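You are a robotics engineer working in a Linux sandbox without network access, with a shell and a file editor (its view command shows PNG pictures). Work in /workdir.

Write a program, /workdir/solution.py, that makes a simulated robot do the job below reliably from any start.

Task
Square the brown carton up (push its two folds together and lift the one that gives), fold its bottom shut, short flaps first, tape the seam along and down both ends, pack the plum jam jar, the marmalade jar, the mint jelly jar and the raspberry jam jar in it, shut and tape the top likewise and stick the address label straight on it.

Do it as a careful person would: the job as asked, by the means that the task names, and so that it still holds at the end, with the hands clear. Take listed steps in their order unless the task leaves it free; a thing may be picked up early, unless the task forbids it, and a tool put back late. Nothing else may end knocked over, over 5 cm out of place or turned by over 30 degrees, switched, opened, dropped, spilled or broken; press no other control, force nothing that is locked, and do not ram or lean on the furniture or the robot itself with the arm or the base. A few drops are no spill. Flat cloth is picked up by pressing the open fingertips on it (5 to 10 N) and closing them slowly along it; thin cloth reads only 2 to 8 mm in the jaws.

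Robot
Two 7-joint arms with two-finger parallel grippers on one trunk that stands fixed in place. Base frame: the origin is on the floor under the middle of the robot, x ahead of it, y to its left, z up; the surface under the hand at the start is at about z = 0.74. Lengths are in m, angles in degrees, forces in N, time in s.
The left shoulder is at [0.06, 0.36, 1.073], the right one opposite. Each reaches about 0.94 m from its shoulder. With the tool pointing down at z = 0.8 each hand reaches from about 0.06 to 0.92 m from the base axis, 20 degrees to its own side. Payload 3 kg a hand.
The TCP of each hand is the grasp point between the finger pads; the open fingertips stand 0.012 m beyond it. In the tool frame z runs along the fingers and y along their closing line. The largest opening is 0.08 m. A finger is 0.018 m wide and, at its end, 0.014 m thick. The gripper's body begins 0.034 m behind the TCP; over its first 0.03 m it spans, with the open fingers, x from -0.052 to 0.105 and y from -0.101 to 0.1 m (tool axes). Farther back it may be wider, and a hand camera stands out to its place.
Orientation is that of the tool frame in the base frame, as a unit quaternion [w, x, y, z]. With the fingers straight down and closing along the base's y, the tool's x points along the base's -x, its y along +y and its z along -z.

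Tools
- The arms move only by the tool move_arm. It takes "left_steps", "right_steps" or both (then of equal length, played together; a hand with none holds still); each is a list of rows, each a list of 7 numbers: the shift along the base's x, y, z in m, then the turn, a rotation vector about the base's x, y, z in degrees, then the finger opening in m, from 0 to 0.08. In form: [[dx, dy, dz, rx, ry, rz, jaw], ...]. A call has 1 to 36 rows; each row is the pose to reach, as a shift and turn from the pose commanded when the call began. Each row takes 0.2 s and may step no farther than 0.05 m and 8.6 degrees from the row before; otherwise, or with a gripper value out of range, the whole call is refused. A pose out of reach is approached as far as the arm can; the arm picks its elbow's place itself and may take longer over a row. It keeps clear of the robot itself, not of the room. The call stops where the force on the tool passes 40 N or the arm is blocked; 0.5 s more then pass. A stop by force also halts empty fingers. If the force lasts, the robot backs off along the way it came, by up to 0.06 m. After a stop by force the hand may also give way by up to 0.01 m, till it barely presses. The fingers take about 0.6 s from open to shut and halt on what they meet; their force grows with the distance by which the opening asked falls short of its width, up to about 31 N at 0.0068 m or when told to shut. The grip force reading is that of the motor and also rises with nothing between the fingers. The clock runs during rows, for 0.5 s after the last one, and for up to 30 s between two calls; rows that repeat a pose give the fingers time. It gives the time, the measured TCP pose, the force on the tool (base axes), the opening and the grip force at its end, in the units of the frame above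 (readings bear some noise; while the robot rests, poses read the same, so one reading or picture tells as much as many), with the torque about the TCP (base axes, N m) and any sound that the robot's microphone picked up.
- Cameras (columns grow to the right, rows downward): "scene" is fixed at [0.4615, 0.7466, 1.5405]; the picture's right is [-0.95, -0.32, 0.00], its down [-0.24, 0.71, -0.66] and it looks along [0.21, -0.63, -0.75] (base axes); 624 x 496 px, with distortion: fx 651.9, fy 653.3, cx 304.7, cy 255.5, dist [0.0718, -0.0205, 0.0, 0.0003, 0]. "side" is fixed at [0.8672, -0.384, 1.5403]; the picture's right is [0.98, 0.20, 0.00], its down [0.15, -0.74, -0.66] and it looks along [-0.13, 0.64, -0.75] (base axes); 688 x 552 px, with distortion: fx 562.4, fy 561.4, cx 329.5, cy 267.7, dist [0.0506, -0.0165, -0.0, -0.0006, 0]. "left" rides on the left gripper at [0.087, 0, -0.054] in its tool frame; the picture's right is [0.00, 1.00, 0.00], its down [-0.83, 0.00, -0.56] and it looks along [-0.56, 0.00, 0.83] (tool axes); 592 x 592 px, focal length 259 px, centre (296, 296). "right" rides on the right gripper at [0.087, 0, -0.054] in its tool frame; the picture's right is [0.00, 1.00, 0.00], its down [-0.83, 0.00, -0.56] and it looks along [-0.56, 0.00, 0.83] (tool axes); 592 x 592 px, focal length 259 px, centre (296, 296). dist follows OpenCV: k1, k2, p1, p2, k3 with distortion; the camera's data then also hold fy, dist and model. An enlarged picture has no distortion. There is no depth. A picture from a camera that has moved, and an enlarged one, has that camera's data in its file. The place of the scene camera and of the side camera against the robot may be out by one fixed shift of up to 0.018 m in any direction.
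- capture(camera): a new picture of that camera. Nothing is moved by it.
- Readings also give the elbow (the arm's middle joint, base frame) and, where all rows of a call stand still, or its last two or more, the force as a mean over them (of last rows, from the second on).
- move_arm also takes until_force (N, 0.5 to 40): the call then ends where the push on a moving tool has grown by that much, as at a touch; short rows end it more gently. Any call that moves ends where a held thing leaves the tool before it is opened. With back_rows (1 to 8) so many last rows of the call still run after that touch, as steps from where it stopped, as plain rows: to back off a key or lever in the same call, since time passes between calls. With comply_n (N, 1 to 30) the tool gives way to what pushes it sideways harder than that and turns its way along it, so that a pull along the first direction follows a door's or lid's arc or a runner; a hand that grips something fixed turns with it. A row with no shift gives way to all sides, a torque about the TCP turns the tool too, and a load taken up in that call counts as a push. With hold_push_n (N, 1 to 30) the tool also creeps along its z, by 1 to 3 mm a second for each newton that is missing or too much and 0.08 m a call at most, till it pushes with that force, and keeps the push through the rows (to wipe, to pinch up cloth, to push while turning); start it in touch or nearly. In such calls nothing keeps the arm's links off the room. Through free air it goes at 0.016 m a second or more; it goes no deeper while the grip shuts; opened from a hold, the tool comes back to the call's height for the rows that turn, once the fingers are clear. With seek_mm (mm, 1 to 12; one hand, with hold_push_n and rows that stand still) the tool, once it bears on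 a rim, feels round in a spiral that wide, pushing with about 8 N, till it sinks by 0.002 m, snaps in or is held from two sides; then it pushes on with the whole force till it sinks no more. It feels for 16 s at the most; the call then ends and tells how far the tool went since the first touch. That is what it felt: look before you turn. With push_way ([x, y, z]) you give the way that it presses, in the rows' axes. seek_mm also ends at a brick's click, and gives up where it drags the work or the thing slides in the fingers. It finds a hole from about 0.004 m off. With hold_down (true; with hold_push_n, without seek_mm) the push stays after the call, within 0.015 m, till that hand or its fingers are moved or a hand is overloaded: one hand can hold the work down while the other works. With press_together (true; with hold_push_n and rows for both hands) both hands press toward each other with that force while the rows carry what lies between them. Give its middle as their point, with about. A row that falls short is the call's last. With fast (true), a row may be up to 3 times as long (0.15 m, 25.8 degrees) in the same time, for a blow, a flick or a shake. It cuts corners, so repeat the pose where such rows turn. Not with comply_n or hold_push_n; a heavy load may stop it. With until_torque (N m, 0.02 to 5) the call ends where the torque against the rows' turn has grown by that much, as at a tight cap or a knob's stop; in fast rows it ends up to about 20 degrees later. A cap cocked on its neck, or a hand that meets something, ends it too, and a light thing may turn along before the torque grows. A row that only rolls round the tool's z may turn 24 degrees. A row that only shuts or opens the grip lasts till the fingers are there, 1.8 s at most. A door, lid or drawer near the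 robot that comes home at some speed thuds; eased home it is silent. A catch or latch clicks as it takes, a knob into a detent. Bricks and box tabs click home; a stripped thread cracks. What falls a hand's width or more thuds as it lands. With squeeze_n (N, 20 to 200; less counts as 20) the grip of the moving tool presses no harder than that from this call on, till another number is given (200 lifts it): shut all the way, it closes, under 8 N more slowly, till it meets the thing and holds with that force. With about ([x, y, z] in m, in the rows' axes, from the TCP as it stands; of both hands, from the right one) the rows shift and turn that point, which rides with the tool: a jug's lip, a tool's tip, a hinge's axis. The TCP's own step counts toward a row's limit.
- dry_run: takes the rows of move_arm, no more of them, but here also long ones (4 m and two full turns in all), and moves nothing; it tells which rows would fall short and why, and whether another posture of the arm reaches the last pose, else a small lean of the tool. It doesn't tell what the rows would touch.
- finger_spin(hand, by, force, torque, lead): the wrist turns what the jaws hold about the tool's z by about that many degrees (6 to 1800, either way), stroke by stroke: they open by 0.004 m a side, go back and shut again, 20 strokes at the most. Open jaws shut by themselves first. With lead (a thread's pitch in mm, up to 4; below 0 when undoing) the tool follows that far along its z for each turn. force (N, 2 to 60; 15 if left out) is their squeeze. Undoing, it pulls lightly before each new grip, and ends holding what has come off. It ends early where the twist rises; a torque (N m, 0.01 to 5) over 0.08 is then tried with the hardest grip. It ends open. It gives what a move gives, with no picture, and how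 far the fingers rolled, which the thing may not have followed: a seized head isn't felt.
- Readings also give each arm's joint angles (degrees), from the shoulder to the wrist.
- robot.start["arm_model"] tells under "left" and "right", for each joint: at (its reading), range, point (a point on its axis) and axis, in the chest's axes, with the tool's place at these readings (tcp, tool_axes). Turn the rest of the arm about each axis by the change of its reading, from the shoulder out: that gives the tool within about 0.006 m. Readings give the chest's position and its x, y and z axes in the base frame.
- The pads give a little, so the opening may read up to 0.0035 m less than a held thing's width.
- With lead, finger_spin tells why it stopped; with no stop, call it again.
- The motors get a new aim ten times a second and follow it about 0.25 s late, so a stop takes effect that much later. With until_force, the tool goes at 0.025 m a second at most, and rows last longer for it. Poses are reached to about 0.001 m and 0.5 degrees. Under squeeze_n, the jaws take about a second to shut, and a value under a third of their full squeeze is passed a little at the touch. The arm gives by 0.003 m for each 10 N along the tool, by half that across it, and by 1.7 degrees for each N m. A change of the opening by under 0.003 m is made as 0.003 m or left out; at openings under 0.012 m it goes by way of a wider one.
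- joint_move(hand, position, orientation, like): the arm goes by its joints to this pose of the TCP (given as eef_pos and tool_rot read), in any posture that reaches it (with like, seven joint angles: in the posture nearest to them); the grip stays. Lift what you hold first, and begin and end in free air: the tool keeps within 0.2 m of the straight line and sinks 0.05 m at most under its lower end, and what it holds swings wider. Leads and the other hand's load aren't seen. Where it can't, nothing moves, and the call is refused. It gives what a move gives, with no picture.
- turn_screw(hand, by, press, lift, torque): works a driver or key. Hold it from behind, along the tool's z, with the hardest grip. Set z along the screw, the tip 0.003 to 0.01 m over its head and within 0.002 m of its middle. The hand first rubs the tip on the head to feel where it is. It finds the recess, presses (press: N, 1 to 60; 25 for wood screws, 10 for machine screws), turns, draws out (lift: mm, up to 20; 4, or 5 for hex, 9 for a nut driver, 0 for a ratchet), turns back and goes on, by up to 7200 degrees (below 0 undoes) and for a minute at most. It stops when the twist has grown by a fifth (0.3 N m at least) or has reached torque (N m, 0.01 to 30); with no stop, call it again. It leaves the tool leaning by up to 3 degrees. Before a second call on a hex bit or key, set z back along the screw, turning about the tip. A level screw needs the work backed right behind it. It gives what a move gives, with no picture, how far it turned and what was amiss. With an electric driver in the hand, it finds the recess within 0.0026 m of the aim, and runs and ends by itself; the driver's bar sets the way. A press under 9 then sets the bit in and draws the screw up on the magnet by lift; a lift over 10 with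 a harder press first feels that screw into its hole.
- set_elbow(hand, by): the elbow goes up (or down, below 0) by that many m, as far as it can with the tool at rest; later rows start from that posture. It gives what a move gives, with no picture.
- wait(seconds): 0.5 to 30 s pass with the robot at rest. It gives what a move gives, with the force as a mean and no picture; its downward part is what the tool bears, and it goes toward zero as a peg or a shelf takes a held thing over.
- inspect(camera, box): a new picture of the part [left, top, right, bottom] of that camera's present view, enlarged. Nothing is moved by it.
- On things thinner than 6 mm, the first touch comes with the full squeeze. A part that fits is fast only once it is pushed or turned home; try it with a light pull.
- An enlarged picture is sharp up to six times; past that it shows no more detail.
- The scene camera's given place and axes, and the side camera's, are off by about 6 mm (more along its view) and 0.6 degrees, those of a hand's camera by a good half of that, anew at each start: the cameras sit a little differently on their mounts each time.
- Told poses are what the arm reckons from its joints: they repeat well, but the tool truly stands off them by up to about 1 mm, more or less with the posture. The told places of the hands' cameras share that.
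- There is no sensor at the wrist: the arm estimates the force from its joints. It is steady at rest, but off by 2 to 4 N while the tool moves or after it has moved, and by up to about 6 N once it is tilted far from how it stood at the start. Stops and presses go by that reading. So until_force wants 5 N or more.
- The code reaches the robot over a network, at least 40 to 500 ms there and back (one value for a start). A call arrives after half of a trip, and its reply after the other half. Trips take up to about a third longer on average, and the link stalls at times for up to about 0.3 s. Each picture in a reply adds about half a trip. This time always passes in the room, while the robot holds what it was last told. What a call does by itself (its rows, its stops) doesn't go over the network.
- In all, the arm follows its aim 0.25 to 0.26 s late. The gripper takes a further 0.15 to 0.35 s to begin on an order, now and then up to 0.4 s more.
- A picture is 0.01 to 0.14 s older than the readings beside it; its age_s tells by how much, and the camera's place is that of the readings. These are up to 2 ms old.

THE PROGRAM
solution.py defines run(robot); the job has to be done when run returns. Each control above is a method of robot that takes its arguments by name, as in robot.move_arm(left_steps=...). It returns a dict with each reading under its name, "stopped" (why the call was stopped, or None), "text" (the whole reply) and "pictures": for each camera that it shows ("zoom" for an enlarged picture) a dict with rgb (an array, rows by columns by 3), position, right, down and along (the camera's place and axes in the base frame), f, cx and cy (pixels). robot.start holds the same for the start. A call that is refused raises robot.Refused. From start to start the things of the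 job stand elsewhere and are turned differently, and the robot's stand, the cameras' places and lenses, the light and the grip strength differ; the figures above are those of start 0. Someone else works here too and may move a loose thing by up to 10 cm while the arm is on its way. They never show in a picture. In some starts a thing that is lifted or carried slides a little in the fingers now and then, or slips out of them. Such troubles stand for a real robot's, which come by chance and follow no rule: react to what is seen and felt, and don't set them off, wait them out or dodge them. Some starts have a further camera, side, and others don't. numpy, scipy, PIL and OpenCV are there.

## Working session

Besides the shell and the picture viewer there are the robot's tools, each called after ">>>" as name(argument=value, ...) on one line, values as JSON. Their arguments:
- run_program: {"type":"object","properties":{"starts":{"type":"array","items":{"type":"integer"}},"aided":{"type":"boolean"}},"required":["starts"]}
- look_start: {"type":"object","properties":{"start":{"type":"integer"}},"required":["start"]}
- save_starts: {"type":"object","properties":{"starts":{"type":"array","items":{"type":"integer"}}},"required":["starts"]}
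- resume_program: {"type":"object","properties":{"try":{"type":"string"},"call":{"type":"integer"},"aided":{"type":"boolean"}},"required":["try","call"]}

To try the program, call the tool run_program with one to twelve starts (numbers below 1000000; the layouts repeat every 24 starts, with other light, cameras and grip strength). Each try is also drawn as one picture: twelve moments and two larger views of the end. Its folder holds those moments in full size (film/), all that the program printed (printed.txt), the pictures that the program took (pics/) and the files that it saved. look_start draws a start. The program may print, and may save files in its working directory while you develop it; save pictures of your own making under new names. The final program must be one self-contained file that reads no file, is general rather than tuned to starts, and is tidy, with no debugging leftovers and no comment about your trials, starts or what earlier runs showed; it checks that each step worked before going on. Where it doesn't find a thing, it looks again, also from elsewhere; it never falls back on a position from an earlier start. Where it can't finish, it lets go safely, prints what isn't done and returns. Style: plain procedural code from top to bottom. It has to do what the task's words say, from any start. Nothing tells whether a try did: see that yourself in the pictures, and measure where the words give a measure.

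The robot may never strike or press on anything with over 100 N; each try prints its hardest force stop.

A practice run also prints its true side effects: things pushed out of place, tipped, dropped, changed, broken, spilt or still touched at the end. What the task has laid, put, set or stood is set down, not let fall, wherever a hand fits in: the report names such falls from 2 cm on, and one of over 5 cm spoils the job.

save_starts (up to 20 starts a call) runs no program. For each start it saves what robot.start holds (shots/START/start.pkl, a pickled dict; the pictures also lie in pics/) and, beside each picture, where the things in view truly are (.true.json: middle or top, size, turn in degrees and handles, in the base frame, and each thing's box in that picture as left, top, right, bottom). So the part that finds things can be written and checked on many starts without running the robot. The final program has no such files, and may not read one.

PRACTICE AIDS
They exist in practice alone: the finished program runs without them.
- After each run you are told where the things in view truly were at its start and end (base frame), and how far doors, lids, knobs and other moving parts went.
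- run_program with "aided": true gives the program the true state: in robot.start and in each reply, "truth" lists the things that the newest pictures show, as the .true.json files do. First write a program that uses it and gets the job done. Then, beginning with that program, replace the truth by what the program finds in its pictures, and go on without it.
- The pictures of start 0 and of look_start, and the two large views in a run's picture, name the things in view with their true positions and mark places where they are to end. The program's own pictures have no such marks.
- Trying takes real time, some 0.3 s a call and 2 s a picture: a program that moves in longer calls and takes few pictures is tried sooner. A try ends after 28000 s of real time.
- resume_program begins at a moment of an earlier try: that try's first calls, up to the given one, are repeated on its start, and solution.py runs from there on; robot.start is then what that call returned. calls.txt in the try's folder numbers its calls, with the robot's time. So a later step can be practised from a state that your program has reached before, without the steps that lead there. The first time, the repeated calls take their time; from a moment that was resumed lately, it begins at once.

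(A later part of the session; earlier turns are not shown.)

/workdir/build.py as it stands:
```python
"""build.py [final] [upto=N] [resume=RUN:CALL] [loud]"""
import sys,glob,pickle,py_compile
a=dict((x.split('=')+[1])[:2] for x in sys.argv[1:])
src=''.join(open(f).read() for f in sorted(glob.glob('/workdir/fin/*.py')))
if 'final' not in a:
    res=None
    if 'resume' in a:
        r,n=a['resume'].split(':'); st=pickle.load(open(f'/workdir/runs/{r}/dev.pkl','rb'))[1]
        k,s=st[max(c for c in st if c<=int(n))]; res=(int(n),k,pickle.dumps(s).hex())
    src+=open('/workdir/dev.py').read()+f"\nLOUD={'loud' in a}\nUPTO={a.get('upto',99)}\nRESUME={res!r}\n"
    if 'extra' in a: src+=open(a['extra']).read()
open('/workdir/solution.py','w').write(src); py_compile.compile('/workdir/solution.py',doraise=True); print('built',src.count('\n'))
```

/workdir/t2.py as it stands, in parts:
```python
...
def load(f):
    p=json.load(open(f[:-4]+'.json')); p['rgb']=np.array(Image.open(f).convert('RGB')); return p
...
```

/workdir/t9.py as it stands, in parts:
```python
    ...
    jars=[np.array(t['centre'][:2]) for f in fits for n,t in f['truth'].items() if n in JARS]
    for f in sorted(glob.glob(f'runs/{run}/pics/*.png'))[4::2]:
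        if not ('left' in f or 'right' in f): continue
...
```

```bash
cd /workdir; cat fin/c_vision.py fin/d_find.py
```

```text
# ---------------------------------------------------------------- pictures and model fitting

CLEAR_ROWS = 372    # below this row of a hand camera's picture the hand sees itself


def log_colours(rgb):
    """Per pixel: log(R/G), log(B/G) and log(G)."""
    red, green, blue = np.log(rgb.astype(np.float32) + 8).transpose(2, 0, 1)
    return np.dstack([red - green, blue - green, green])


def white_balance(picture):
    """The colour cast of a hand camera, read off the white body of its own gripper."""
    return np.median(log_colours(picture["rgb"][560:, 200:400]), axis=(0, 1)) * (1, 1, 0)


def make_view(hand, picture):
    rgb = cv2.GaussianBlur(picture["rgb"][:CLEAR_ROWS], (0, 0), 0.7)
    colours = log_colours(rgb) - S.tint[hand].astype(np.float32)
    colours[..., 2] -= np.median(colours[..., 2])
    view = SimpleNamespace(
        hand=hand, rgb=rgb.astype(np.float32), colours=colours,
        told_place=np.array(picture["position"]), focal=picture["f"], centre=vec(picture["cx"], picture["cy"]) - 0.5,
        told_axes=np.column_stack([picture["right"], picture["down"], picture["along"]]))
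    mount_camera(view, S.mount[hand])
    return view


def mount_camera(view, mount):
    """Correct the told pose of a view by the camera's shift and turn on its mount."""
    view.place = view.told_place + view.told_axes @ mount[:3]
    view.axes = view.told_axes @ Rotation.from_rotvec(mount[3:], degrees=True).as_matrix()


def project(view, points):
    local = (points - view.place) @ view.axes
    return local[..., :2] / np.maximum(local[..., 2:], 0.02) * view.focal + view.centre


def sample(image, pixels, outside=0.0):
    """Bilinear samples of an image at an array of (column, row) pairs."""
    return cv2.remap(image, pixels.astype(np.float32), None, cv2.INTER_LINEAR, borderValue=(outside,) * 3)


def in_picture(view, pixels, margin=0):
    rows, columns = view.rgb.shape[:2]
    return np.all((pixels >= margin) & (pixels <= vec(columns, rows) - 1 - margin), axis=-1)


def likeness(view, name):
    """How much each pixel looks like the named colour, or one of several, from 0 to 1."""
    if isinstance(name, tuple):
        return np.max([likeness(view, one) for one in name], axis=0)
    *ranges, tolerance = COLOURS[name]
    off = view.colours - np.clip(view.colours, *np.float32(ranges).T)
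    return 1 / (1 + (np.sum(off ** 2, axis=2) / np.float32(tolerance ** 2)) ** 2)


def silhouette(view, pieces):
    """The mask that a list of convex pieces covers in a view."""
    mask = np.zeros(view.rgb.shape[:2], np.uint8)
    for piece in project(view, pieces):
        hull = cv2.convexHull(np.clip(piece * 16, -30000, 30000).astype(np.int32))
        cv2.fillConvexPoly(mask, hull, 1, shift=4)
    return mask


def fit_region(views, model, start, steps, colour, cost=0.0, mask=silhouette):
    """Shift a model's parameters, in ever smaller steps, till it covers as much of a colour and as little else as it can.

    Gives the parameters and the pixels gained. cost: the pixels that a parameter has to gain for each unit that it moves.
    """
    gains = [2 * likeness(view, colour) - 1 for view in views]

    def score(values):
        pieces = model(values)
        covered = sum(cv2.sumElems(gain * mask(view, pieces))[0] for view, gain in zip(views, gains))
        return covered - np.sum(cost * np.abs(values - start))

    best = start = np.array(start, float)
    best_score = score(start)
    for scale in (1, 0.5, 0.25, 0.12):
        for _ in range(8):
            before = best_score
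            for change in np.diag(steps)[np.flatnonzero(steps)] * scale:
                for trial in (best + change, best - change):
                    trial_score = score(trial)
                    if trial_score > best_score:
                        best, best_score = trial, trial_score
                        break
            if best_score == before:
                break
    return best, best_score


def outline(view, pieces):
    """Points along the silhouette: weights on the pieces' corners, and the outward normal in the picture."""
    corners = project(view, pieces)
    count = corners.shape[1]
    weights, normals = [], []
    for number, piece in enumerate(corners):
        hull = cv2.convexHull(piece.astype(np.float32), returnPoints=False).ravel()
        for a, b in zip(hull, np.roll(hull, -1)):
            along = piece[b] - piece[a]
            length = np.linalg.norm(along) + 1e-9
            samples = int(np.clip(length / 5, 1, 60))
            share = (np.arange(samples) + 0.5) / samples
            weight = np.zeros((samples, corners.size // 2))
            weight[:, number * count + a], weight[:, number * count + b] = 1 - share, share
            weights.append(weight)
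            normals.append(np.tile(vec(along[1], -along[0]) / length, (samples, 1)))
    weights, normals = np.vstack(weights), np.vstack(normals)
    pixels = weights @ corners.reshape(-1, 2)
    covered = sample(silhouette(view, pieces).astype(np.float32), (pixels + 2.5 * normals)[None])[0] > 0.2
    keep = ~covered & in_picture(view, pixels, 4)
    return weights[keep], normals[keep], pixels[keep]


def find_edges(view, match, pixels, normals, reach):
    """Along each normal, where the matching colour ends (in pixels from the given point), and how clearly."""
    offsets = np.arange(-reach - 2, reach + 2.1, 0.5)
    line = pixels[:, None] + offsets[:, None] * normals[:, None]
    rgb, inside = sample(view.rgb, line), sample(match, line)
    change = np.linalg.norm(rgb[:, 5:-3] - rgb[:, 3:-5], axis=2) / (rgb[:, 4:-4].sum(axis=2) + 100)
    ends = np.clip(inside[:, :-8] - inside[:, 8:], 0, 1)
    offsets = offsets[4:-4]
    rows = np.arange(len(pixels))
    peak = np.argmax(ends * np.sqrt(change) / (1 + (offsets / reach) ** 2), axis=1)
    near = np.abs(offsets - offsets[peak, None]) <= 1.5
    weight = near * change ** 3 + 1e-12
    return (weight @ offsets) / weight.sum(axis=1), ends[rows, peak]


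def fit_edges(views, model, start, spread, colour, reaches=(8, 5, 3, 3)):
    """Fit a model's outline to the edges of a colour; gives the parameters and the share of the outline that was found.

    model(values, view) gives the pieces. spread says how far each parameter is expected to be off; 0 keeps it fixed.
    """
    start, spread = np.array(start, float), np.array(spread, float)
    values, free = start.copy(), np.flatnonzero(spread)
    matches = [likeness(view, colour) for view in views]
    for reach in reaches:
        slopes, gaps, clarity = [], [], []
        for view, match in zip(views, matches):
            weights, normals, pixels = outline(view, model(values, view))
            if len(pixels) == 0:
                continue
            gap, clear = find_edges(view, match, pixels, normals, reach)
            slope = []
            for change in np.diag(spread)[free]:
                pieces = model(values + 0.02 * change, view)
                moved = weights @ project(view, pieces).reshape(-1, 2)
                slope.append(np.sum((moved - pixels) * normals, axis=1) / 0.02)
            slopes.append(np.column_stack(slope))
            gaps.append(gap)
            clarity.append(clear)
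        if not gaps:
            return values, 0.0
        slopes, gaps, clarity = np.vstack(slopes), np.concatenate(gaps), np.concatenate(clarity)
        step, off = np.zeros(len(free)), (values - start)[free] / spread[free]
        for tolerance in (reach, reach / 2, reach / 4):
            weight = clarity * (clarity > 0.25) / (1 + ((gaps - slopes @ step) / tolerance) ** 2) / 4
            step = np.linalg.solve(slopes.T * weight @ slopes + np.eye(len(free)), slopes.T * weight @ gaps - off)
        values[free] += step * spread[free]
    return values, np.mean((clarity > 0.25) & (np.abs(gaps - slopes @ step) < 1.5))


def search(views, parts, turns=(0,), near=None):
    """The place and turn on the table where flat, coloured parts (outline, height, colour, hollow) match best, and how well.

    With near, only places within 0.12 m of that one count.
    """
    cell, half = 0.004, 70
    xs, ys = np.arange(0.42, 1.0, cell), np.arange(-0.62, 0.66, cell)
    allowed = 1 if near is None else np.hypot(xs[:, None] - near[0], ys - near[1]) < 0.12
    maps = []
    for _, height, colour, _ in parts:
        grid = np.stack(np.broadcast_arrays(xs[:, None], ys, S.table + height), axis=-1)
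        maps.append(np.max([sample(likeness(view, colour), project(view, grid)) for view in views], axis=0))
    best = (0.0, 0.0, 0.0, 0.0)
    for turn in turns:
        score = allowed
        for (shape, _, _, hollow), plan in zip(parts, maps):
            kernel = np.zeros((2 * half + 1, 2 * half + 1), np.uint8)
            polygon = np.int32(16 * ((shape @ rot_z(turn)[:2, :2].T)[:, ::-1] / cell + half))
            if hollow:
                cv2.polylines(kernel, [polygon], True, 1, shift=4)
            else:
                cv2.fillPoly(kernel, [polygon], 1, shift=4)
            score = score * cv2.filter2D(plan, -1, kernel / np.float32(kernel.sum()), borderType=cv2.BORDER_CONSTANT)
        i, j = np.unravel_index(np.argmax(score), score.shape)
        best = max(best, (float(score[i, j]), xs[i], ys[j], turn))
    return vec(*best[1:]), best[0]


def circle(radius):
    angles = np.arange(0, 360, 15)
    return radius * np.column_stack([cos(angles), sin(angles)])


def rectangle(x0, x1, y0, y1):
    return np.array([[x0, y0], [x1, y0], [x1, y1], [x0, y1]])


def place_shape(shape, x, y, turn, z):
    return np.column_stack([shape, np.zeros(len(shape))]) @ rot_z(turn).T + (x, y, z)


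# ---------------------------------------------------------------- the shapes of the tape gun and the carton

def gun_axes(lie, turn):
    roll, pitch = GUN_LIES[lie]
    return rot_z(turn) @ rot_y(-pitch) @ rot_x(roll)


def gun_pieces(lie, place):
    """The gun's roll, its handle, the tape that runs to its roller and its side plate, with the roll's middle over a place."""
    tape = np.array([(0.03, 0.043), ROLLER[:2], (ROLLER[0] + 0.012, ROLLER[1])])
    parts = ((circle(ROLL_RADIUS), 0.01, ROLL_TOP), (rectangle(*HANDLE_ENDS, *HANDLE_SIDES), 0.013, HANDLE_TOP),
             (tape, 0.01, ROLL_TOP), (GUN_PLATE, 0.0, CARD))
    pieces = np.array([np.resize([(*point, z - ROLL_MIDDLE) for point in shape for z in heights], (48, 3))
                       for shape, *heights in parts]) @ gun_axes(lie, place[2]).T
    return pieces + (*place[:2], S.table - pieces[..., 2].min())


def gun_silhouette(view, pieces):
    """The gun's coloured parts, less what its side plate hides of them."""
    low, high = pieces[-1, :2]
    mask = silhouette(view, pieces[:-1])
    return mask & ~silhouette(view, pieces[-1:]) if (view.place - low) @ (high - low) < 0 else mask


def carton_pieces(attitude, values, other_end=0.0):
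    """The carton's walls and flaps as boxes of eight corners.

    attitude: "lying" on a long wall, "standing" with its tube upright, or "on end" on a short wall.
    values: x, y, turn, the angle between the walls, and how far the far, near, left and right flaps are folded in.
    other_end: how far the four flaps of the tube's other end are folded in.
    """
    x, y, turn, angle = values[:4]
    along, across, tube = {
        "lying": (-Y, vec(0, -cos(angle), sin(angle)), -X),
        "standing": (X, vec(cos(angle), sin(angle), 0), Z),
        "on end": (vec(0, cos(angle), sin(angle)), Y, -X),
    }[attitude]
    walls = ((LONG * along, SHORT * across, INSET), (-LONG * along, SHORT * across, INSET),
             (SHORT * across, LONG * along, 0), (-SHORT * across, LONG * along, 0))
    boxes = []
    for (offset, width, inset), fold in zip(walls, values[4:8]):
        side = unit(width)
        out = unit(offset - side * (offset @ side))
        half = WALL / 2 - inset
        boxes.append((offset / 2 - half * tube, width, 2 * half * tube, CARD * out))
        for end, bend in ((1, fold), (-1, other_end)):
            thickness = CARD * (cos(bend) * out + end * sin(bend) * tube)
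            boxes.append(((offset + CARD * out - thickness) / 2 + end * half * tube, width - 2 * FLAP_GAP * side,
                          FLAP * (end * cos(bend) * tube - sin(bend) * out), thickness))
    shares = np.array([(1, a, b, c) for a in (-0.5, 0.5) for b in (0, 1) for c in (0, 1)])
    pieces = shares @ np.array(boxes)
    if attitude == "lying":
        pieces = pieces + SHORT / 2 * across
    return pieces @ rot_z(turn).T + (x, y, S.table - pieces[..., 2].min())


# ---------------------------------------------------------------- finding the things

def look(hand):
    return make_view(hand, S.robot.capture(camera=hand)["pictures"][hand])


def overviews(hands=HANDS):
    """Pictures of the table from above, taken from another place each time that more are asked for."""
    for x, y, z in ((0.04, 0.24, 0.36), (0.12, 0.36, 0.34), (0.0, 0.17, 0.44)):
        withdraw(*hands)
        travel({hand: (vec(S.edge + x, SIDE[hand] * y, S.table + z), DOWN, 0.08) for hand in hands}, CAMERA_NEAR)
        yield [look(hand) for hand in hands]


def see_edge(views):
    """How far ahead the table begins."""
    xs, ys = np.arange(0.35, 0.75, 0.002), np.arange(-0.5, 0.5, 0.01)
    grid = np.stack(np.broadcast_arrays(xs[:, None], ys, S.table), axis=-1)
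    plan = np.max([sample(likeness(view, "table"), project(view, grid)) for view in views], axis=0).mean(axis=1)
    rise = plan[6:] - plan[:-6]
    return xs[np.argmax(rise) + 3] if rise.max() > 0.3 else None


def see_flat_carton(views):
    half = WALL / 2 + FLAP
    place, score = search(views, [(rectangle(-half, half, -LONG / 2 - SHORT, LONG / 2), 0.01, "card", False)],
                          range(-60, 61, 5))
    return vec(*place, FLAT_ANGLE, 0, 0, 0, 0) if score > 0.8 else None


def see_jar(views, name, floor=0.0, near=None):
    """The middle of a jar that stands on the table, or so much higher."""
    height = floor + JAR_HEIGHT
    place, score = search(views, [(circle(LID_SPOT - 0.004), height, name, False),
                                  (circle(LID_SPOT + 0.003), height, "gold", True)], near=near)
    if score < 0.3:
        return None

    def model(values, view):
        return place_shape(circle(LID_SPOT), *values, 0, S.table + height)[None]

    place, found = fit_edges(views, model, place[:2], [0.005, 0.005], name)
    return place if found > 0.6 else None


def see_gun(views):
    """The middle of the tape gun's roll, and the gun's turn."""
    handle = rectangle(*HANDLE_ENDS, *HANDLE_SIDES)
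    place, score = search(views, [(circle(HUB_RADIUS - 0.004), ROLL_TOP, "red", False),
                                  (circle(ROLL_RADIUS - 0.008), ROLL_TOP, "roll", True),
                                  (handle, HANDLE_TOP, "red", False)], range(-90, 91, 3))
    if score < 0.3:
        return None

    def model(values, view):
        bar = np.vstack([place_shape(handle, *values, S.table + z) for z in (HANDLE_TOP, HANDLE_TOP - 0.028)])
        return np.stack([place_shape(circle(HUB_RADIUS), *values, S.table + ROLL_TOP), np.tile(bar, (3, 1))])

    place, found = fit_edges(views, model, place, [0.005, 0.005, 3], "red")
    return place if found > 0.55 else None


def see_fallen_gun(views):
    """How the tape gun lies, whichever way up it is, and its place."""
    colours, fits = ("red", "roll"), []
    for lie in GUN_LIES:
        parts = []
        for piece, colour in zip(gun_pieces(lie, (0, 0, 0)), (colours, "red")):
            plan = cv2.convexHull(np.float32(piece[:, :2]))[:, 0]
            parts.append((0.8 * plan + 0.2 * plan.mean(axis=0), piece[:, 2].mean() - S.table + 0.015, colour, False))
        place, score = search(views, parts, range(-180, 180, 6))
        if score > 0.15:
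            fits.append(place)
    fits = [(lie, *fit_region(views, lambda values: gun_pieces(lie, values), place, [0.016, 0.016, 8], colours,
                              mask=gun_silhouette)) for place in fits for lie in GUN_LIES]
    lie, place, gain = max(fits, key=lambda fit: fit[2], default=(None, None, 0))
    return (lie, place) if gain > 500 else None


def fit_label(views, place, z):
    def model(values, view):
        return place_shape(rectangle(-LABEL_LENGTH / 2, LABEL_LENGTH / 2, -LABEL_WIDTH / 2, LABEL_WIDTH / 2), *values, z)[None]

    place, found = fit_edges(views, model, place, [0.005, 0.005, 5], "paper")
    return place if found > 0.55 else None


def see_label(views):
    """The middle of the label on its feeder, and its turn; its x runs from the free end to the feeder."""
    x, y = LABEL_LENGTH / 2, LABEL_WIDTH / 2
    place, score = search(views, [(rectangle(-x, x, -y, y), FEEDER_HEIGHT, "paper", False),
                                  (rectangle(x + 0.004, x + 0.02, -y, y), FEEDER_HEIGHT, "feeder", False),
                                  (rectangle(0, x, y + 0.003, y + 0.011), FEEDER_HEIGHT, "feeder", False),
                                  (rectangle(0, x, -y - 0.011, -y - 0.003), FEEDER_HEIGHT, "feeder", False)],
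                          range(-90, 91, 5))
    return fit_label(views, place, S.table + FEEDER_HEIGHT) if score > 0.15 else None


def find(name, see, hands=HANDS):
    """Look for a thing from one place after another."""
    for views in overviews(hands):
        place = see(views)
        if place is not None:
            return place
    raise Failed(f"the {name} is nowhere to be seen")


def survey():
    """Find everything that the job needs."""
    seekers = {"table's edge": see_edge, "carton": see_flat_carton, "tape gun": see_gun, "label": see_label}
    seekers.update({name: lambda views, name=name: see_jar(views, name) for name in JARS})
    S.places = {}
    for views in overviews():
        for name, see in seekers.items():
            place = S.places[name] if name in S.places else see(views)
            if place is not None:
                S.places[name] = place
        if len(S.places) == len(seekers):
            S.edge, S.carton = S.places.pop("table's edge"), S.places.pop("carton")
            return
    raise Failed("not found: " + ", ".join(sorted(seekers.keys() - S.places.keys())))


def side_views(x, y, rise=0.0):
    """A picture of a place from each side."""
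    withdraw(*HANDS)
    travel({hand: (vec(x, y + side * 0.19, S.table + 0.36 + rise), sideways(side, 18), 0.08)
            for hand, side in SIDE.items()}, CAMERA_OUT)
    return [look(hand) for hand in HANDS]


def fit_carton(views, guess):
    """The carton's parameters near a guess, and the share of its outline that was found."""
    def model(values, view=None):
        return carton_pieces(S.attitude, values, S.other_end)

    loose = np.ones(4) if S.attitude == "standing" else np.zeros(4)
    values, _ = fit_region(views, model, guess, [0.02, 0.02, 8, 0, 0, 0, 0, 0], "card")
    values, _ = fit_region(views, model, values, [0.008, 0.008, 4, 8, *(40 * loose)], "card", vec(0, 0, 0, 0, 4, 4, 4, 4))
    return fit_edges(views, model, values, [0.005, 0.005, 3, 3, *(6 + 4 * loose)], "card")


def find_carton():
    """Measure the carton afresh, starting from how it is expected to be."""
    for shift, rise in ((0, 0), (0, 0.05), (-0.06, 0.08)):
        x, y = S.carton[:2]
        views = side_views(min(x, S.edge + 0.14) + shift, y - (0.06 if S.attitude == "lying" else 0), rise)
        values, found = fit_carton(views, S.carton)
        if found > (0.45 if S.attitude == "lying" else 0.6):
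            S.carton = values
            return views
        S.carton[:2] = values[:2]
    raise Failed("the carton does not look as it should")


def calibrate():
    """Work out how each camera sits on its hand, from pictures of the flat carton with the hand turned several ways."""
    def model(values, view):
        first = 8 + 6 * HANDS.index(view.hand)
        mount_camera(view, values[first:first + 6])
        return carton_pieces("lying", values)[3:9]

    for _ in range(3):
        views = find_carton()
        x, y = S.carton[0], S.carton[1] - 0.07
        for ahead, height, turn, posture in ((0.07, 0.27, -165, CAMERA_FAR), (0.0, 0.25, -60, CAMERA_OUT),
                                             (0.0, 0.30, 15, CAMERA_NEAR)):
            travel({hand: (vec(x + ahead, y + side * 0.17, S.table + height), rot_z(side * turn) @ DOWN)
                    for hand, side in SIDE.items()}, posture)
            views += [look(hand) for hand in HANDS]
        values, found = fit_edges(views, model, [*S.carton[:3], FLAT_ANGLE, 0, 0, 0, 0, *np.zeros(12)],
                                  [0.01, 0.01, 5, 0, 0, 0, 0, 0] + 2 * [0.003, 0.003, 0.003, 0.3, 0.3, 0.3],
                                  "card", (8, 5, 3, 3, 3))
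        if found > 0.8:
            S.mount = {"left": values[8:14], "right": values[14:]}
            S.carton = values[:8]
            return
    raise Failed("the pictures of the flat carton do not agree")
```

```bash
cd /workdir; cat dev.py; cat summ.sh lg.sh last.sh; ls runs | tail -20; python3 build.py final
```

```text
# ======== development layer
import pickle, sys, copy
np.set_printoptions(precision=3, suppress=True, linewidth=160)
D = SimpleNamespace(truth={}, last={}, n=0, views=[], log=open("log.txt", "w"), fits=[], states={}, pics=0, step=0)
def L(*a, loud=False):
    s = f"[{D.n} {S.reading['time_s']:.0f}s] " + " ".join(map(str, a)); D.log.write(s + "\n"); D.log.flush()
    if loud or LOUD: print(s)
class Spy:
    def __init__(s, r): s.r = r; s.Refused = r.Refused; s.start = r.start
    def __getattr__(s, n):
        def f(**k):
            if D.n not in D.states: snapshot(D.step)
            try: r = getattr(s.r, n)(**k)
            except s.r.Refused as e: D.n += 1; L("REFUSED", n, str(e)[:150], loud=True); raise
            D.n += 1
            if r.get("truth"):
                for t in r["truth"]:
                    o = D.truth.get(t["name"])
                    if o and "centre" in t and "centre" in o and ("jar" in t["name"] or "gun" in t["name"] or t["name"] in("brown carton","address label")) and np.linalg.norm(np.subtract(t["centre"], o["centre"])) > 0.015: L("   moved", t["name"], o["centre"], o.get("yaw"), "->", t["centre"], t.get("yaw"), t.get("tilt"))
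                    D.truth[t["name"]] = t
                D.last.update({t["name"]: t for t in r["truth"]})
            if n in ("move_arm", "joint_move"):
                D.last = {t["name"]: t for t in r.get("truth") or []}
                fr = sys._getframe(1)
                while fr.f_code.co_name in ("move", "move_hand", "move_both", "set_jaws", "swing", "travel", "both", "withdraw", "park"): fr = fr.f_back
                extra = [l[:170] for l in r["text"].split("\n") if not l.startswith(("time_s", "left_", "right_", "chest", "left joints", "right joints"))]
                hs = [h for h in HANDS if h + "_steps" in k or k.get("hand") == h]
                L(f"{fr.f_code.co_name}:{fr.f_lineno}", *[f"{h[0]}{np.array(r[h+'_eef_pos'])} F{np.round(r[h+'_force']).astype(int)} w{r[h+'_width']:.4f}" + (f" g{r[h+'_finger_force']:.0f}" if r[h+'_finger_force'] > 5 else "") + (f" q{np.round(r[h+'_joint angles']).astype(int)}" if n == "joint_move" else "") for h in hs], *extra)
                for l in extra:
                    if "out of reach" in l or ("stopped" in l and "as was asked" not in l): print(f"[{D.n}] {fr.f_code.co_name}:{fr.f_lineno}", l.replace(", approached as far as the arm can", "")[:140])
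            return r
        return f
_look, _fit_carton, _calibrate, _feel, _see_gun, _see_jar, _see_label, _fit_label = look, fit_carton, calibrate, feel_table, see_gun, see_jar, see_label, fit_label
def true_carton():
    t = D.last.get("brown carton"); s = ""
    if t:
        c = np.array(t["centre"]); s = f"T{c} y{t['yaw']} t{t['tilt']} "
        i = D.last.get("brown carton inside")
        if i: s += f"in{i['top']} "
    return s + " ".join("".join(w[0] for w in n.split()[2:]) + f"={t['now']:.0f}" for n, t in sorted(D.last.items()) if "now" in t and "carton" in n)
def fit_carton(views, guess):
    v, q = _fit_carton(views, guess)
    D.fits.append(dict(n=D.n, attitude=S.attitude, other=S.other_end, guess=np.array(guess), fit=v.copy(), q=q, truth=dict(D.last), pics=[w.pic for w in views], hands=[w.hand for w in views], mount=dict(S.mount), table=S.table))
    L("FIT", S.attitude, v[:2], v[2:].round(0), round(q, 2), true_carton()); return v, q
def look(hand):
    v = _look(hand); D.pics += 1; v.pic = D.n; return v
def calibrate(): _calibrate(); L("CAL", S.mount, S.table, S.edge)
def see_gun(v):
    p = _see_gun(v); t = D.truth.get("red tape gun")
    L("GUN", p, t and p is not None and ((rot_z(-t["yaw"]) @ (vec(*p[:2], 0) - t["centre"]))[:2] * 1000).round(1), t and t["yaw"]); return p
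_see_fallen = see_fallen_gun
def see_fallen_gun(v):
    p = _see_fallen(v); t = D.truth.get("red tape gun"); L("FALLEN", p, t and (t["centre"], t["yaw"], t["tilt"]), loud=True); return p
def see_jar(v, n, *a):
    p = _see_jar(v, n, *a); t = D.truth.get(n); L("JAR", n, p, t and (t["centre"], t["tilt"])); return p
def fit_label(*a):
    p = _fit_label(*a); t = D.truth.get("address label"); L("LABEL", p, t and (t["centre"], t["yaw"] + 90, t["tilt"])); return p
_succeeds, _tape_shows = succeeds, tape_shows
def succeeds(name, step):
    D.step = [n for n, _ in STEPS].index(name); snapshot(D.step); L("=====", name); return _succeeds(name, step)
def tape_shows(view, spots):
    origin, frame = top_frame()
    points = np.array([[(x, y, z) for y in np.linspace(-0.06, 0.06, 21)] for x, z in spots])
    colours = sample(view.colours, project(view, origin + points @ frame.T)); o = colours[..., 0] - colours[..., 1]
    r = _tape_shows(view, spots); L("TAPE", r, (np.median(o[:, 8:13], axis=1) - np.minimum(o[:, :3].mean(axis=1), o[:, -3:].mean(axis=1))).round(2), "slide", round(S.gun_slide, 4)); return r
def snapshot(name):
    D.states[D.n] = (name, copy.deepcopy({k: v for k, v in vars(S).items() if k not in ("robot", "reading")}))
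def run(robot):
    spy = Spy(robot); steps = STEPS
    if RESUME:
        D.n, k, state = RESUME[0], RESUME[1], pickle.loads(bytes.fromhex(RESUME[2]))
        S.strips, S.gun_home, S.gun_slide, S.packed = 0, None, 0.0, []
        S.work_spot, S.gun_astray = vec(0.648, 0.04, -7), False
        vars(S).update(state); S.robot = spy; S.reading = robot.start if "left_eef_pos" in robot.start else robot.wait(seconds=0.5); steps = STEPS[k:]
    else: begin(spy)
    def wrap(name, f):
        pass
    steps = [s for s in steps if [n for n, _ in STEPS].index(s[0]) < UPTO]
    try: experiment() if "experiment" in globals() else work(steps)
    finally:
        pickle.dump((D.fits, D.states, S.tint), open("dev.pkl", "wb")); L("END", loud=True)
def zoom(c, P, half):
    pic = S.robot.capture(camera=c)["pictures"][c]; v = np.array(P) - pic["position"]; z = v @ pic["along"]
    u, w, r = v @ pic["right"] / z * pic["f"] + pic["cx"], v @ pic["down"] / z * pic["f"] + pic["cy"], half / z * pic["f"]
    H, W = pic["rgb"].shape[:2]
    S.robot.inspect(camera=c, box=[int(max(0, u - r)), int(max(0, w - r)), int(min(W, u + r)), int(min(H, w + r))])
#!/bin/bash
# summ.sh RUNPREFIX : one-glance summary of runs
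for r in /workdir/runs/$1*; do echo "## $(basename $r) grip $(grep -m1 -oE 'grip_gun.* g[0-9]+' $r/log.txt | grep -oE 'g[0-9]+$') pics $(grep -c capture $r/calls.txt)"; grep -E "TAPE|LABEL" $r/log.txt | awk '{printf "%s ", ($3=="TAPE"? $4 : "L")}'; echo; grep -E "tape_near_end" $r/log.txt | grep -oE "F\[[^]]*\]|heard: [a-z, ]*(rip|snap)" | tr '\n' ' ' | sed 's/  */ /g; s/heard: //g' | cut -c1-330; echo; grep FIT $r/log.txt | awk '{for(i=1;i<=NF;i++) if($i ~ /^T\[/ ) {if($(i-1)<0.72) printf "%s:%s ", $1, $(i-1)}}'; echo; done
#!/bin/bash
# lg.sh [run number] [from] [to] : log lines of a run without 'moved'
R=/workdir/runs/$1; [ -d $R ] || R=$(ls -d /workdir/runs/${1}* | sort -V | tail -1); echo $R
awk -F'[][ ]' -v a=${2:-0} -v b=${3:-99999} '$2>=a && $2<=b' $R/log.txt | grep -v "   moved" | sed 's/, approached as far as the arm can//' | cut -c1-${W:-200}
#!/bin/bash
# montage of the newest run's zoom pictures: last.sh [cols] [width] [pattern] [tail n]
cd /workdir; R=$(ls -d runs/* | sort -V | tail -1); python3 mont.py v/a.png ${1:-4} ${2:-400} $(ls $R/pics/*${3:-zoom}.png | tail -${4:-99}); echo $R
078_start7
079_start7
080_start7
081_start7
082_start7
083_start4
084_start4
086_start1
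086_start10
086_start11
086_start12
086_start13
086_start2
087_start10
088_start6
089_start10
090_start2
091_start10
092_start10
093_start10
built 1710
```

>>> run_program(starts=[28,31,32,38])

```text
start 28: the program ran to its end; ended at 870 s after 396 calls; force stops 0; side effects: none; picture: runs/094_start28/film.png
truly, at the start (base frame, m): brown carton middle [0.665, 0.106, 0.742], turned -73.0 degrees; plum jam jar middle [0.612, 0.321, 0.773], turned -81.0 degrees; brown carton inside top [0.625, 0.093, 0.813], turned -73.0 degrees; marmalade jar middle [0.612, 0.409, 0.773], turned -108.0 degrees; mint jelly jar middle [0.711, 0.279, 0.773], turned -79.0 degrees; raspberry jam jar middle [0.719, 0.43, 0.773], turned -84.0 degrees; address label middle [0.825, 0.389, 0.815], turned -116.0 degrees; brown carton back bottom flap middle [0.626, -0.053, 0.751], turned to 0.0 degrees (shut 90.0, open 0.0); brown carton right bottom flap middle [0.639, -0.08, 0.744], turned to -0.0 degrees (shut 90.0, open 0.0); brown carton front bottom flap middle [0.585, 0.081, 0.742], turned to 0.0 degrees (shut 90.0, open 0.0); brown carton left bottom flap middle [0.58, 0.111, 0.748], turned to 0.0 degrees (shut 90.0, open 0.0); brown carton back wall middle [0.706, -0.028, 0.751], turned to 178.0 degrees (shut 90.0, open 0.0); brown carton right wall middle [0.715, -0.057, 0.744], turned to 2.0 degrees (shut 90.0, open 0.0); brown carton left wall middle [0.656, 0.135, 0.748], turned to 2.0 degrees (shut 90.0, open 0.0); brown carton back top flap middle [0.786, -0.003, 0.751], turned to 0.0 degrees (shut 90.0, open 0.0); brown carton right top flap middle [0.791, -0.033, 0.744], turned to -0.0 degrees (shut 90.0, open 0.0)
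truly, at the end (base frame, m): brown carton middle [0.661, 0.096, 0.79], turned -9.0 degrees; plum jam jar middle [0.696, -0.013, 0.781], turned -80.0 degrees; brown carton inside top [0.65, 0.025, 0.748], turned -9.0 degrees; marmalade jar middle [0.601, 0.001, 0.781], turned -106.0 degrees; mint jelly jar middle [0.706, 0.047, 0.781], turned 72.0 degrees; raspberry jam jar middle [0.609, 0.063, 0.781], turned -62.0 degrees; address label middle [0.66, 0.057, 0.84], turned -99.0 degrees; pressing block middle [0.28, 0.64, 0.758], turned 0.0 degrees
truly, parts that move: brown carton back bottom flap turns from 90 (shut) to 0 (open) degrees: 0 at the start, -88.8 to 90.3 on the way, 90 at the end; brown carton right bottom flap turns from 90 (shut) to 0 (open) degrees: -0 at the start, -0.1 to 110.9 on the way, 89.7 at the end; brown carton front bottom flap turns from 90 (shut) to 0 (open) degrees: 0 at the start, -89 to 90.4 on the way, 90 at the end; brown carton left bottom flap turns from 90 (shut) to 0 (open) degrees: 0 at the start, 0 to 112.1 on the way, 89.7 at the end; brown carton back wall turns from 90 (shut) to 0 (open) degrees: 178 at the start, 45.7 to 178 on the way, 92.7 at the end; brown carton right wall turns from 90 (shut) to 0 (open) degrees: 2 at the start, 2 to 134.3 on the way, 87.3 at the end; brown carton left wall turns from 90 (shut) to 0 (open) degrees: 2 at the start, 2 to 134.3 on the way, 87.3 at the end; brown carton back top flap turns from 90 (shut) to 0 (open) degrees: 0 at the start, -88.1 to 90.3 on the way, 90.2 at the end

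start 31: the program ran to its end; ended at 882 s after 399 calls; force stops 0; side effects: none; picture: runs/094_start31/film.png
truly, at the start (base frame, m): brown carton middle [0.725, 0.113, 0.742], turned -90.0 degrees; plum jam jar middle [0.61, 0.32, 0.773], turned -90.0 degrees; brown carton inside top [0.683, 0.112, 0.813], turned -90.0 degrees; marmalade jar middle [0.62, 0.425, 0.773], turned -95.0 degrees; mint jelly jar middle [0.726, 0.309, 0.773], turned -54.0 degrees; raspberry jam jar middle [0.731, 0.436, 0.773], turned -84.0 degrees; address label middle [0.837, 0.304, 0.815], turned -85.0 degrees; brown carton back bottom flap middle [0.643, -0.028, 0.751], turned to 0.0 degrees (shut 90.0, open 0.0); brown carton right bottom flap middle [0.647, -0.058, 0.744], turned to -0.0 degrees (shut 90.0, open 0.0); brown carton front bottom flap middle [0.641, 0.112, 0.742], turned to 0.0 degrees (shut 90.0, open 0.0); brown carton back wall middle [0.726, -0.027, 0.751], turned to 178.0 degrees (shut 90.0, open 0.0); brown carton left bottom flap middle [0.645, 0.142, 0.748], turned to 0.0 degrees (shut 90.0, open 0.0); brown carton right wall middle [0.727, -0.058, 0.744], turned to 2.0 degrees (shut 90.0, open 0.0); brown carton left wall middle [0.725, 0.143, 0.748], turned to 2.0 degrees (shut 90.0, open 0.0); brown carton back top flap middle [0.81, -0.027, 0.751], turned to 0.0 degrees (shut 90.0, open 0.0); brown carton right top flap middle [0.807, -0.057, 0.744], turned to -0.0 degrees (shut 90.0, open 0.0)
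truly, at the end (base frame, m): brown carton middle [0.649, 0.109, 0.79], turned -7.0 degrees; plum jam jar middle [0.688, 0.001, 0.781], turned -86.0 degrees; brown carton inside top [0.64, 0.038, 0.748], turned -7.0 degrees; marmalade jar middle [0.591, 0.01, 0.781], turned -89.0 degrees; mint jelly jar middle [0.694, 0.06, 0.781], turned -31.0 degrees; raspberry jam jar middle [0.6, 0.073, 0.781], turned -61.0 degrees; address label middle [0.649, 0.07, 0.84], turned -97.0 degrees
truly, parts that move: brown carton back bottom flap turns from 90 (shut) to 0 (open) degrees: 0 at the start, -89 to 90.3 on the way, 90 at the end; brown carton right bottom flap turns from 90 (shut) to 0 (open) degrees: -0 at the start, -0.3 to 111.1 on the way, 89.7 at the end; brown carton front bottom flap turns from 90 (shut) to 0 (open) degrees: 0 at the start, -89 to 90.4 on the way, 90 at the end; brown carton back wall turns from 90 (shut) to 0 (open) degrees: 178 at the start, 45.8 to 178 on the way, 92.6 at the end; brown carton left bottom flap turns from 90 (shut) to 0 (open) degrees: 0 at the start, 0 to 112.3 on the way, 89.7 at the end; brown carton right wall turns from 90 (shut) to 0 (open) degrees: 2 at the start, 2 to 134.2 on the way, 87.4 at the end; brown carton left wall turns from 90 (shut) to 0 (open) degrees: 2 at the start, 2 to 134.2 on the way, 87.4 at the end; brown carton back top flap turns from 90 (shut) to 0 (open) degrees: 0 at the start, -88.5 to 90.3 on the way, 90.2 at the end

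start 32: the program ran to its end; ended at 877 s after 393 calls; force stops 0; side effects: none; picture: runs/094_start32/film.png
truly, at the start (base frame, m): brown carton middle [0.73, 0.098, 0.742], turned -97.0 degrees; plum jam jar middle [0.598, 0.331, 0.773], turned -105.0 degrees; brown carton inside top [0.688, 0.103, 0.813], turned -97.0 degrees; marmalade jar middle [0.618, 0.439, 0.773], turned -78.0 degrees; mint jelly jar middle [0.691, 0.301, 0.773], turned -84.0 degrees; raspberry jam jar middle [0.704, 0.416, 0.773], turned -57.0 degrees; address label middle [0.821, 0.362, 0.815], turned -108.0 degrees; brown carton back bottom flap middle [0.629, -0.031, 0.751], turned to 0.0 degrees (shut 90.0, open 0.0); brown carton right bottom flap middle [0.629, -0.061, 0.744], turned to -0.0 degrees (shut 90.0, open 0.0); brown carton front bottom flap middle [0.647, 0.108, 0.742], turned to 0.0 degrees (shut 90.0, open 0.0); brown carton left bottom flap middle [0.655, 0.138, 0.748], turned to 0.0 degrees (shut 90.0, open 0.0); brown carton back wall middle [0.713, -0.041, 0.751], turned to 178.0 degrees (shut 90.0, open 0.0); brown carton right wall middle [0.709, -0.071, 0.744], turned to 2.0 degrees (shut 90.0, open 0.0); brown carton left wall middle [0.734, 0.127, 0.748], turned to 2.0 degrees (shut 90.0, open 0.0); brown carton back top flap middle [0.796, -0.052, 0.751], turned to 0.0 degrees (shut 90.0, open 0.0); brown carton right top flap middle [0.788, -0.081, 0.744], turned to -0.0 degrees (shut 90.0, open 0.0)
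truly, at the end (base frame, m): brown carton middle [0.647, 0.116, 0.79], turned -7.0 degrees; plum jam jar middle [0.684, 0.009, 0.781], turned -102.0 degrees; brown carton inside top [0.638, 0.045, 0.748], turned -7.0 degrees; marmalade jar middle [0.592, 0.02, 0.781], turned -105.0 degrees; mint jelly jar middle [0.692, 0.072, 0.781], turned -60.0 degrees; raspberry jam jar middle [0.598, 0.083, 0.781], turned -32.0 degrees; address label middle [0.646, 0.079, 0.84], turned -97.0 degrees; pressing block middle [0.28, 0.64, 0.758], turned 0.0 degrees
truly, parts that move: brown carton back bottom flap turns from 90 (shut) to 0 (open) degrees: 0 at the start, -89 to 90.3 on the way, 90 at the end; brown carton right bottom flap turns from 90 (shut) to 0 (open) degrees: -0 at the start, -0.4 to 112.4 on the way, 89.7 at the end; brown carton front bottom flap turns from 90 (shut) to 0 (open) degrees: 0 at the start, -90.2 to 90.4 on the way, 90 at the end; brown carton left bottom flap turns from 90 (shut) to 0 (open) degrees: 0 at the start, 0 to 112.7 on the way, 89.7 at the end; brown carton back wall turns from 90 (shut) to 0 (open) degrees: 178 at the start, 46.1 to 178 on the way, 92.7 at the end; brown carton right wall turns from 90 (shut) to 0 (open) degrees: 2 at the start, 2 to 133.9 on the way, 87.3 at the end; brown carton left wall turns from 90 (shut) to 0 (open) degrees: 2 at the start, 2 to 133.9 on the way, 87.3 at the end; brown carton back top flap turns from 90 (shut) to 0 (open) degrees: 0 at the start, -89.6 to 90.4 on the way, 90.2 at the end

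start 38: the program ran to its end; ended at 845 s after 396 calls; force stops 0; side effects: none; picture: runs/094_start38/film.png
truly, at the start (base frame, m): brown carton middle [0.677, 0.066, 0.742], turned -69.0 degrees; plum jam jar middle [0.604, 0.278, 0.773], turned -99.0 degrees; brown carton inside top [0.638, 0.051, 0.813], turned -69.0 degrees; marmalade jar middle [0.607, 0.408, 0.773], turned -88.0 degrees; mint jelly jar middle [0.686, 0.317, 0.773], turned -49.0 degrees; raspberry jam jar middle [0.693, 0.44, 0.773], turned -79.0 degrees; address label middle [0.861, 0.316, 0.815], turned -94.0 degrees; brown carton left bottom flap middle [0.592, 0.065, 0.748], turned to 0.0 degrees (shut 90.0, open 0.0); brown carton front bottom flap middle [0.599, 0.035, 0.742], turned to 0.0 degrees (shut 90.0, open 0.0); brown carton left wall middle [0.666, 0.094, 0.748], turned to 2.0 degrees (shut 90.0, open 0.0); brown carton back bottom flap middle [0.65, -0.095, 0.751], turned to 0.0 degrees (shut 90.0, open 0.0); brown carton back wall middle [0.728, -0.064, 0.751], turned to 178.0 degrees (shut 90.0, open 0.0); brown carton right bottom flap middle [0.665, -0.121, 0.744], turned to -0.0 degrees (shut 90.0, open 0.0); brown carton left top flap middle [0.741, 0.123, 0.748], turned to 0.0 degrees (shut 90.0, open 0.0); brown carton right wall middle [0.739, -0.093, 0.744], turned to 2.0 degrees (shut 90.0, open 0.0); brown carton front top flap middle [0.755, 0.097, 0.742], turned to 0.0 degrees (shut 90.0, open 0.0)
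truly, at the end (base frame, m): brown carton middle [0.65, 0.099, 0.79], turned -9.0 degrees; plum jam jar middle [0.685, -0.007, 0.781], turned -97.0 degrees; brown carton inside top [0.639, 0.028, 0.748], turned -9.0 degrees; marmalade jar middle [0.59, 0.006, 0.781], turned -86.0 degrees; mint jelly jar middle [0.695, 0.053, 0.781], turned -27.0 degrees; raspberry jam jar middle [0.603, 0.068, 0.781], turned -57.0 degrees; address label middle [0.649, 0.062, 0.84], turned -98.0 degrees; pressing block middle [0.28, 0.64, 0.758], turned 0.0 degrees
truly, parts that move: brown carton left bottom flap turns from 90 (shut) to 0 (open) degrees: 0 at the start, 0 to 112.4 on the way, 89.7 at the end; brown carton front bottom flap turns from 90 (shut) to 0 (open) degrees: 0 at the start, -89.7 to 90.4 on the way, 90 at the end; brown carton left wall turns from 90 (shut) to 0 (open) degrees: 2 at the start, 2 to 134.1 on the way, 87.3 at the end; brown carton back bottom flap turns from 90 (shut) to 0 (open) degrees: 0 at the start, -88.9 to 90.3 on the way, 90 at the end; brown carton back wall turns from 90 (shut) to 0 (open) degrees: 178 at the start, 45.9 to 178 on the way, 92.7 at the end; brown carton right bottom flap turns from 90 (shut) to 0 (open) degrees: -0 at the start, -0.6 to 111.6 on the way, 89.7 at the end; brown carton left top flap turns from 90 (shut) to 0 (open) degrees: 0 at the start, -92.9 to 100.2 on the way, 89.9 at the end; brown carton right wall turns from 90 (shut) to 0 (open) degrees: 2 at the start, 2 to 134.1 on the way, 87.3 at the end
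```

View /workdir/runs/094_start28/film.png

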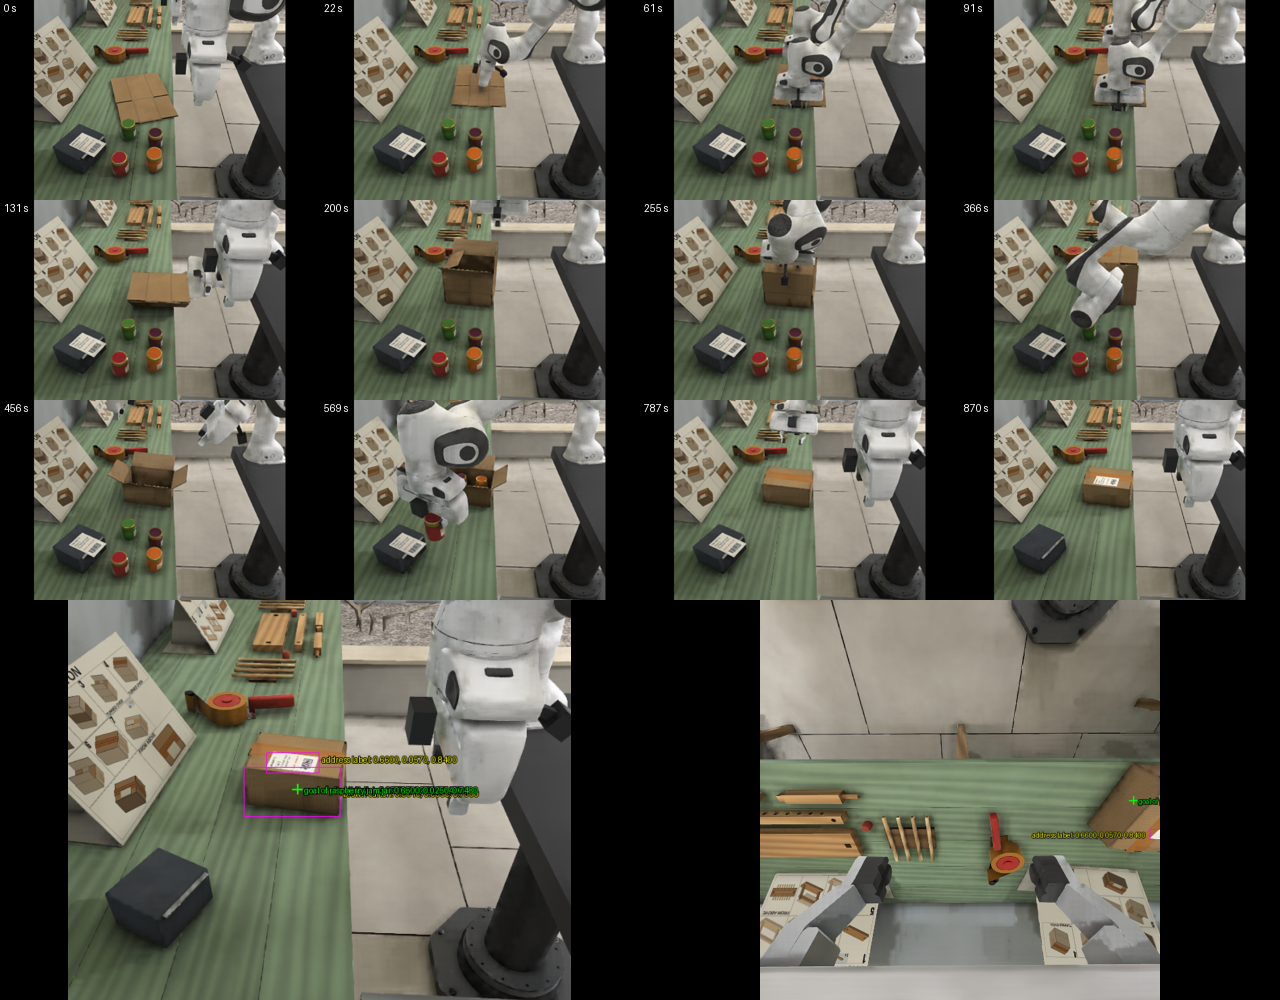

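```bash
cd /workdir; cp solution.py v/final_094.py; for r in runs/094*; do echo $r; cat $r/printed.txt; grep -ciE "left the tool|thud" $r/calls.txt; done; ls runs/094_start28 runs/094_start28/film; head -5 runs/094_start28/calls.txt | cut -c1-200
```

```text
runs/094_start28
0
runs/094_start31
0
runs/094_start32
0
runs/094_start38
0
runs/094_start28:
calls.txt
film
film.png
pics
printed.txt
solution.py

runs/094_start28/film:
00_0s.png
01_22s.png
02_61s.png
03_91s.png
04_131s.png
05_200s.png
06_255s.png
07_366s.png
08_456s.png
09_569s.png
10_787s.png
11_870s.png
1 1.3 s move_arm
2 3.5 s move_arm
3 6.0 s move_arm
4 6.1 s capture
5 6.3 s capture
```

```bash
cd /workdir; ls runs/094_start28/pics | tr '\n' ' ' | sed 's/\.png//g; s/[0-9]*_[a-z]*\.json//g' | tr -s ' ' | cut -c1-1500; echo; cat runs/094_start28/pics/$(ls runs/094_start28/pics | grep json | tail -1) | head -c 600
```

```text
 000_left 000_right 000_scene 000_side 005_left 006_right 009_left 010_right 021_left 022_right 029_left 030_right 033_left 034_right 036_left 037_right 040_left 041_right 046_left 047_right 066_left 067_right 090_left 091_right 100_left 101_right 113_left 114_right 126_left 127_right 144_left 145_right 154_right 159_right 161_right 177_left 178_right 181_right 185_right 188_right 201_left 202_right 213_left 214_right 223_left 224_right 241_left 242_right 246_left 250_right 259_left 260_right 264_left 268_right 277_left 278_right 282_left 285_left 289_right 299_left 300_right 304_left 309_right 318_left 319_right 330_left 331_right 343_left 344_right 359_left 360_right 368_right 372_right 374_right 390_left 391_right 394_right 397_right 400_right 406_left 424_left 425_right 440_left 441_right 

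{"position": [0.6533, -0.2653, 1.124], "right": [-1.0, -0.0, 0.001], "down": [0.0008, 0.6085, 0.7936], "along": [-0.0006, 0.7936, -0.6085], "f": 259.0, "cx": 296.0, "cy": 296.0, "age_s": 0.043}
```

```bash
cd /workdir; cat > ver.py <<'E'
"""ver.py PREFIX... : per run, the end views of both seams, the packed carton and the finished top"""
import sys,glob,json,os,cv2,numpy as np
rows=[]
for r in sorted(sum((glob.glob(f'runs/{p}*') for p in sys.argv[1:]),[])):
    f={int(os.path.basename(p).split('_')[0]):p for p in glob.glob(r+'/pics/*.png') if not os.path.basename(p).startswith('000') and 'zoom' not in p}
    J={n:json.load(open(p[:-3]+'json')) for n,p in f.items()}
    single=[n for n in sorted(f) if 'right' in f[n] and n-1 not in f]
    ends=[n for n in single if abs(J[n]['along'][0])>0.4 and J[n]['position'][1]>-0.12 and abs(J[n]['along'][1])<0.4 and J[n]['along'][2]<-0.3]
    far=[n for n in ends if J[n]['along'][0]<0]; near=[n for n in ends if J[n]['along'][0]>0]
    first=lambda l:[n for k,n in enumerate(l) if k==len(l)-1 or l[k+1]-n>70]
    pairs=[n for n in sorted(f) if 'right' in f[n] and n-1 in f]
    def top(n): return max([p for p in pairs if p<n],default=None)
    pick=[]
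    for a,b in zip(first(near),first(far)): pick+=[top(a),a,b]
    pick=(pick+[None]*6)[:6]+[pairs[-1]]
    ims=[]
    for n in pick:
        im=np.zeros((190,210,3),np.uint8) if n is None else cv2.resize(cv2.imread(f[n])[(90 if n in pairs else 40):(310 if n in pairs else 380),(175 if n in pairs else 108):(417 if n in pairs else 484)],(210,190))
        cv2.putText(im,f"{r.split('start')[1]}:{n}",(3,14),0,0.45,(255,255,0),1); ims.append(im)
    rows.append(np.hstack(ims))
cv2.imwrite('v/a.png',np.vstack(rows))
E
python3 ver.py 094
```

```text
(no output)
```

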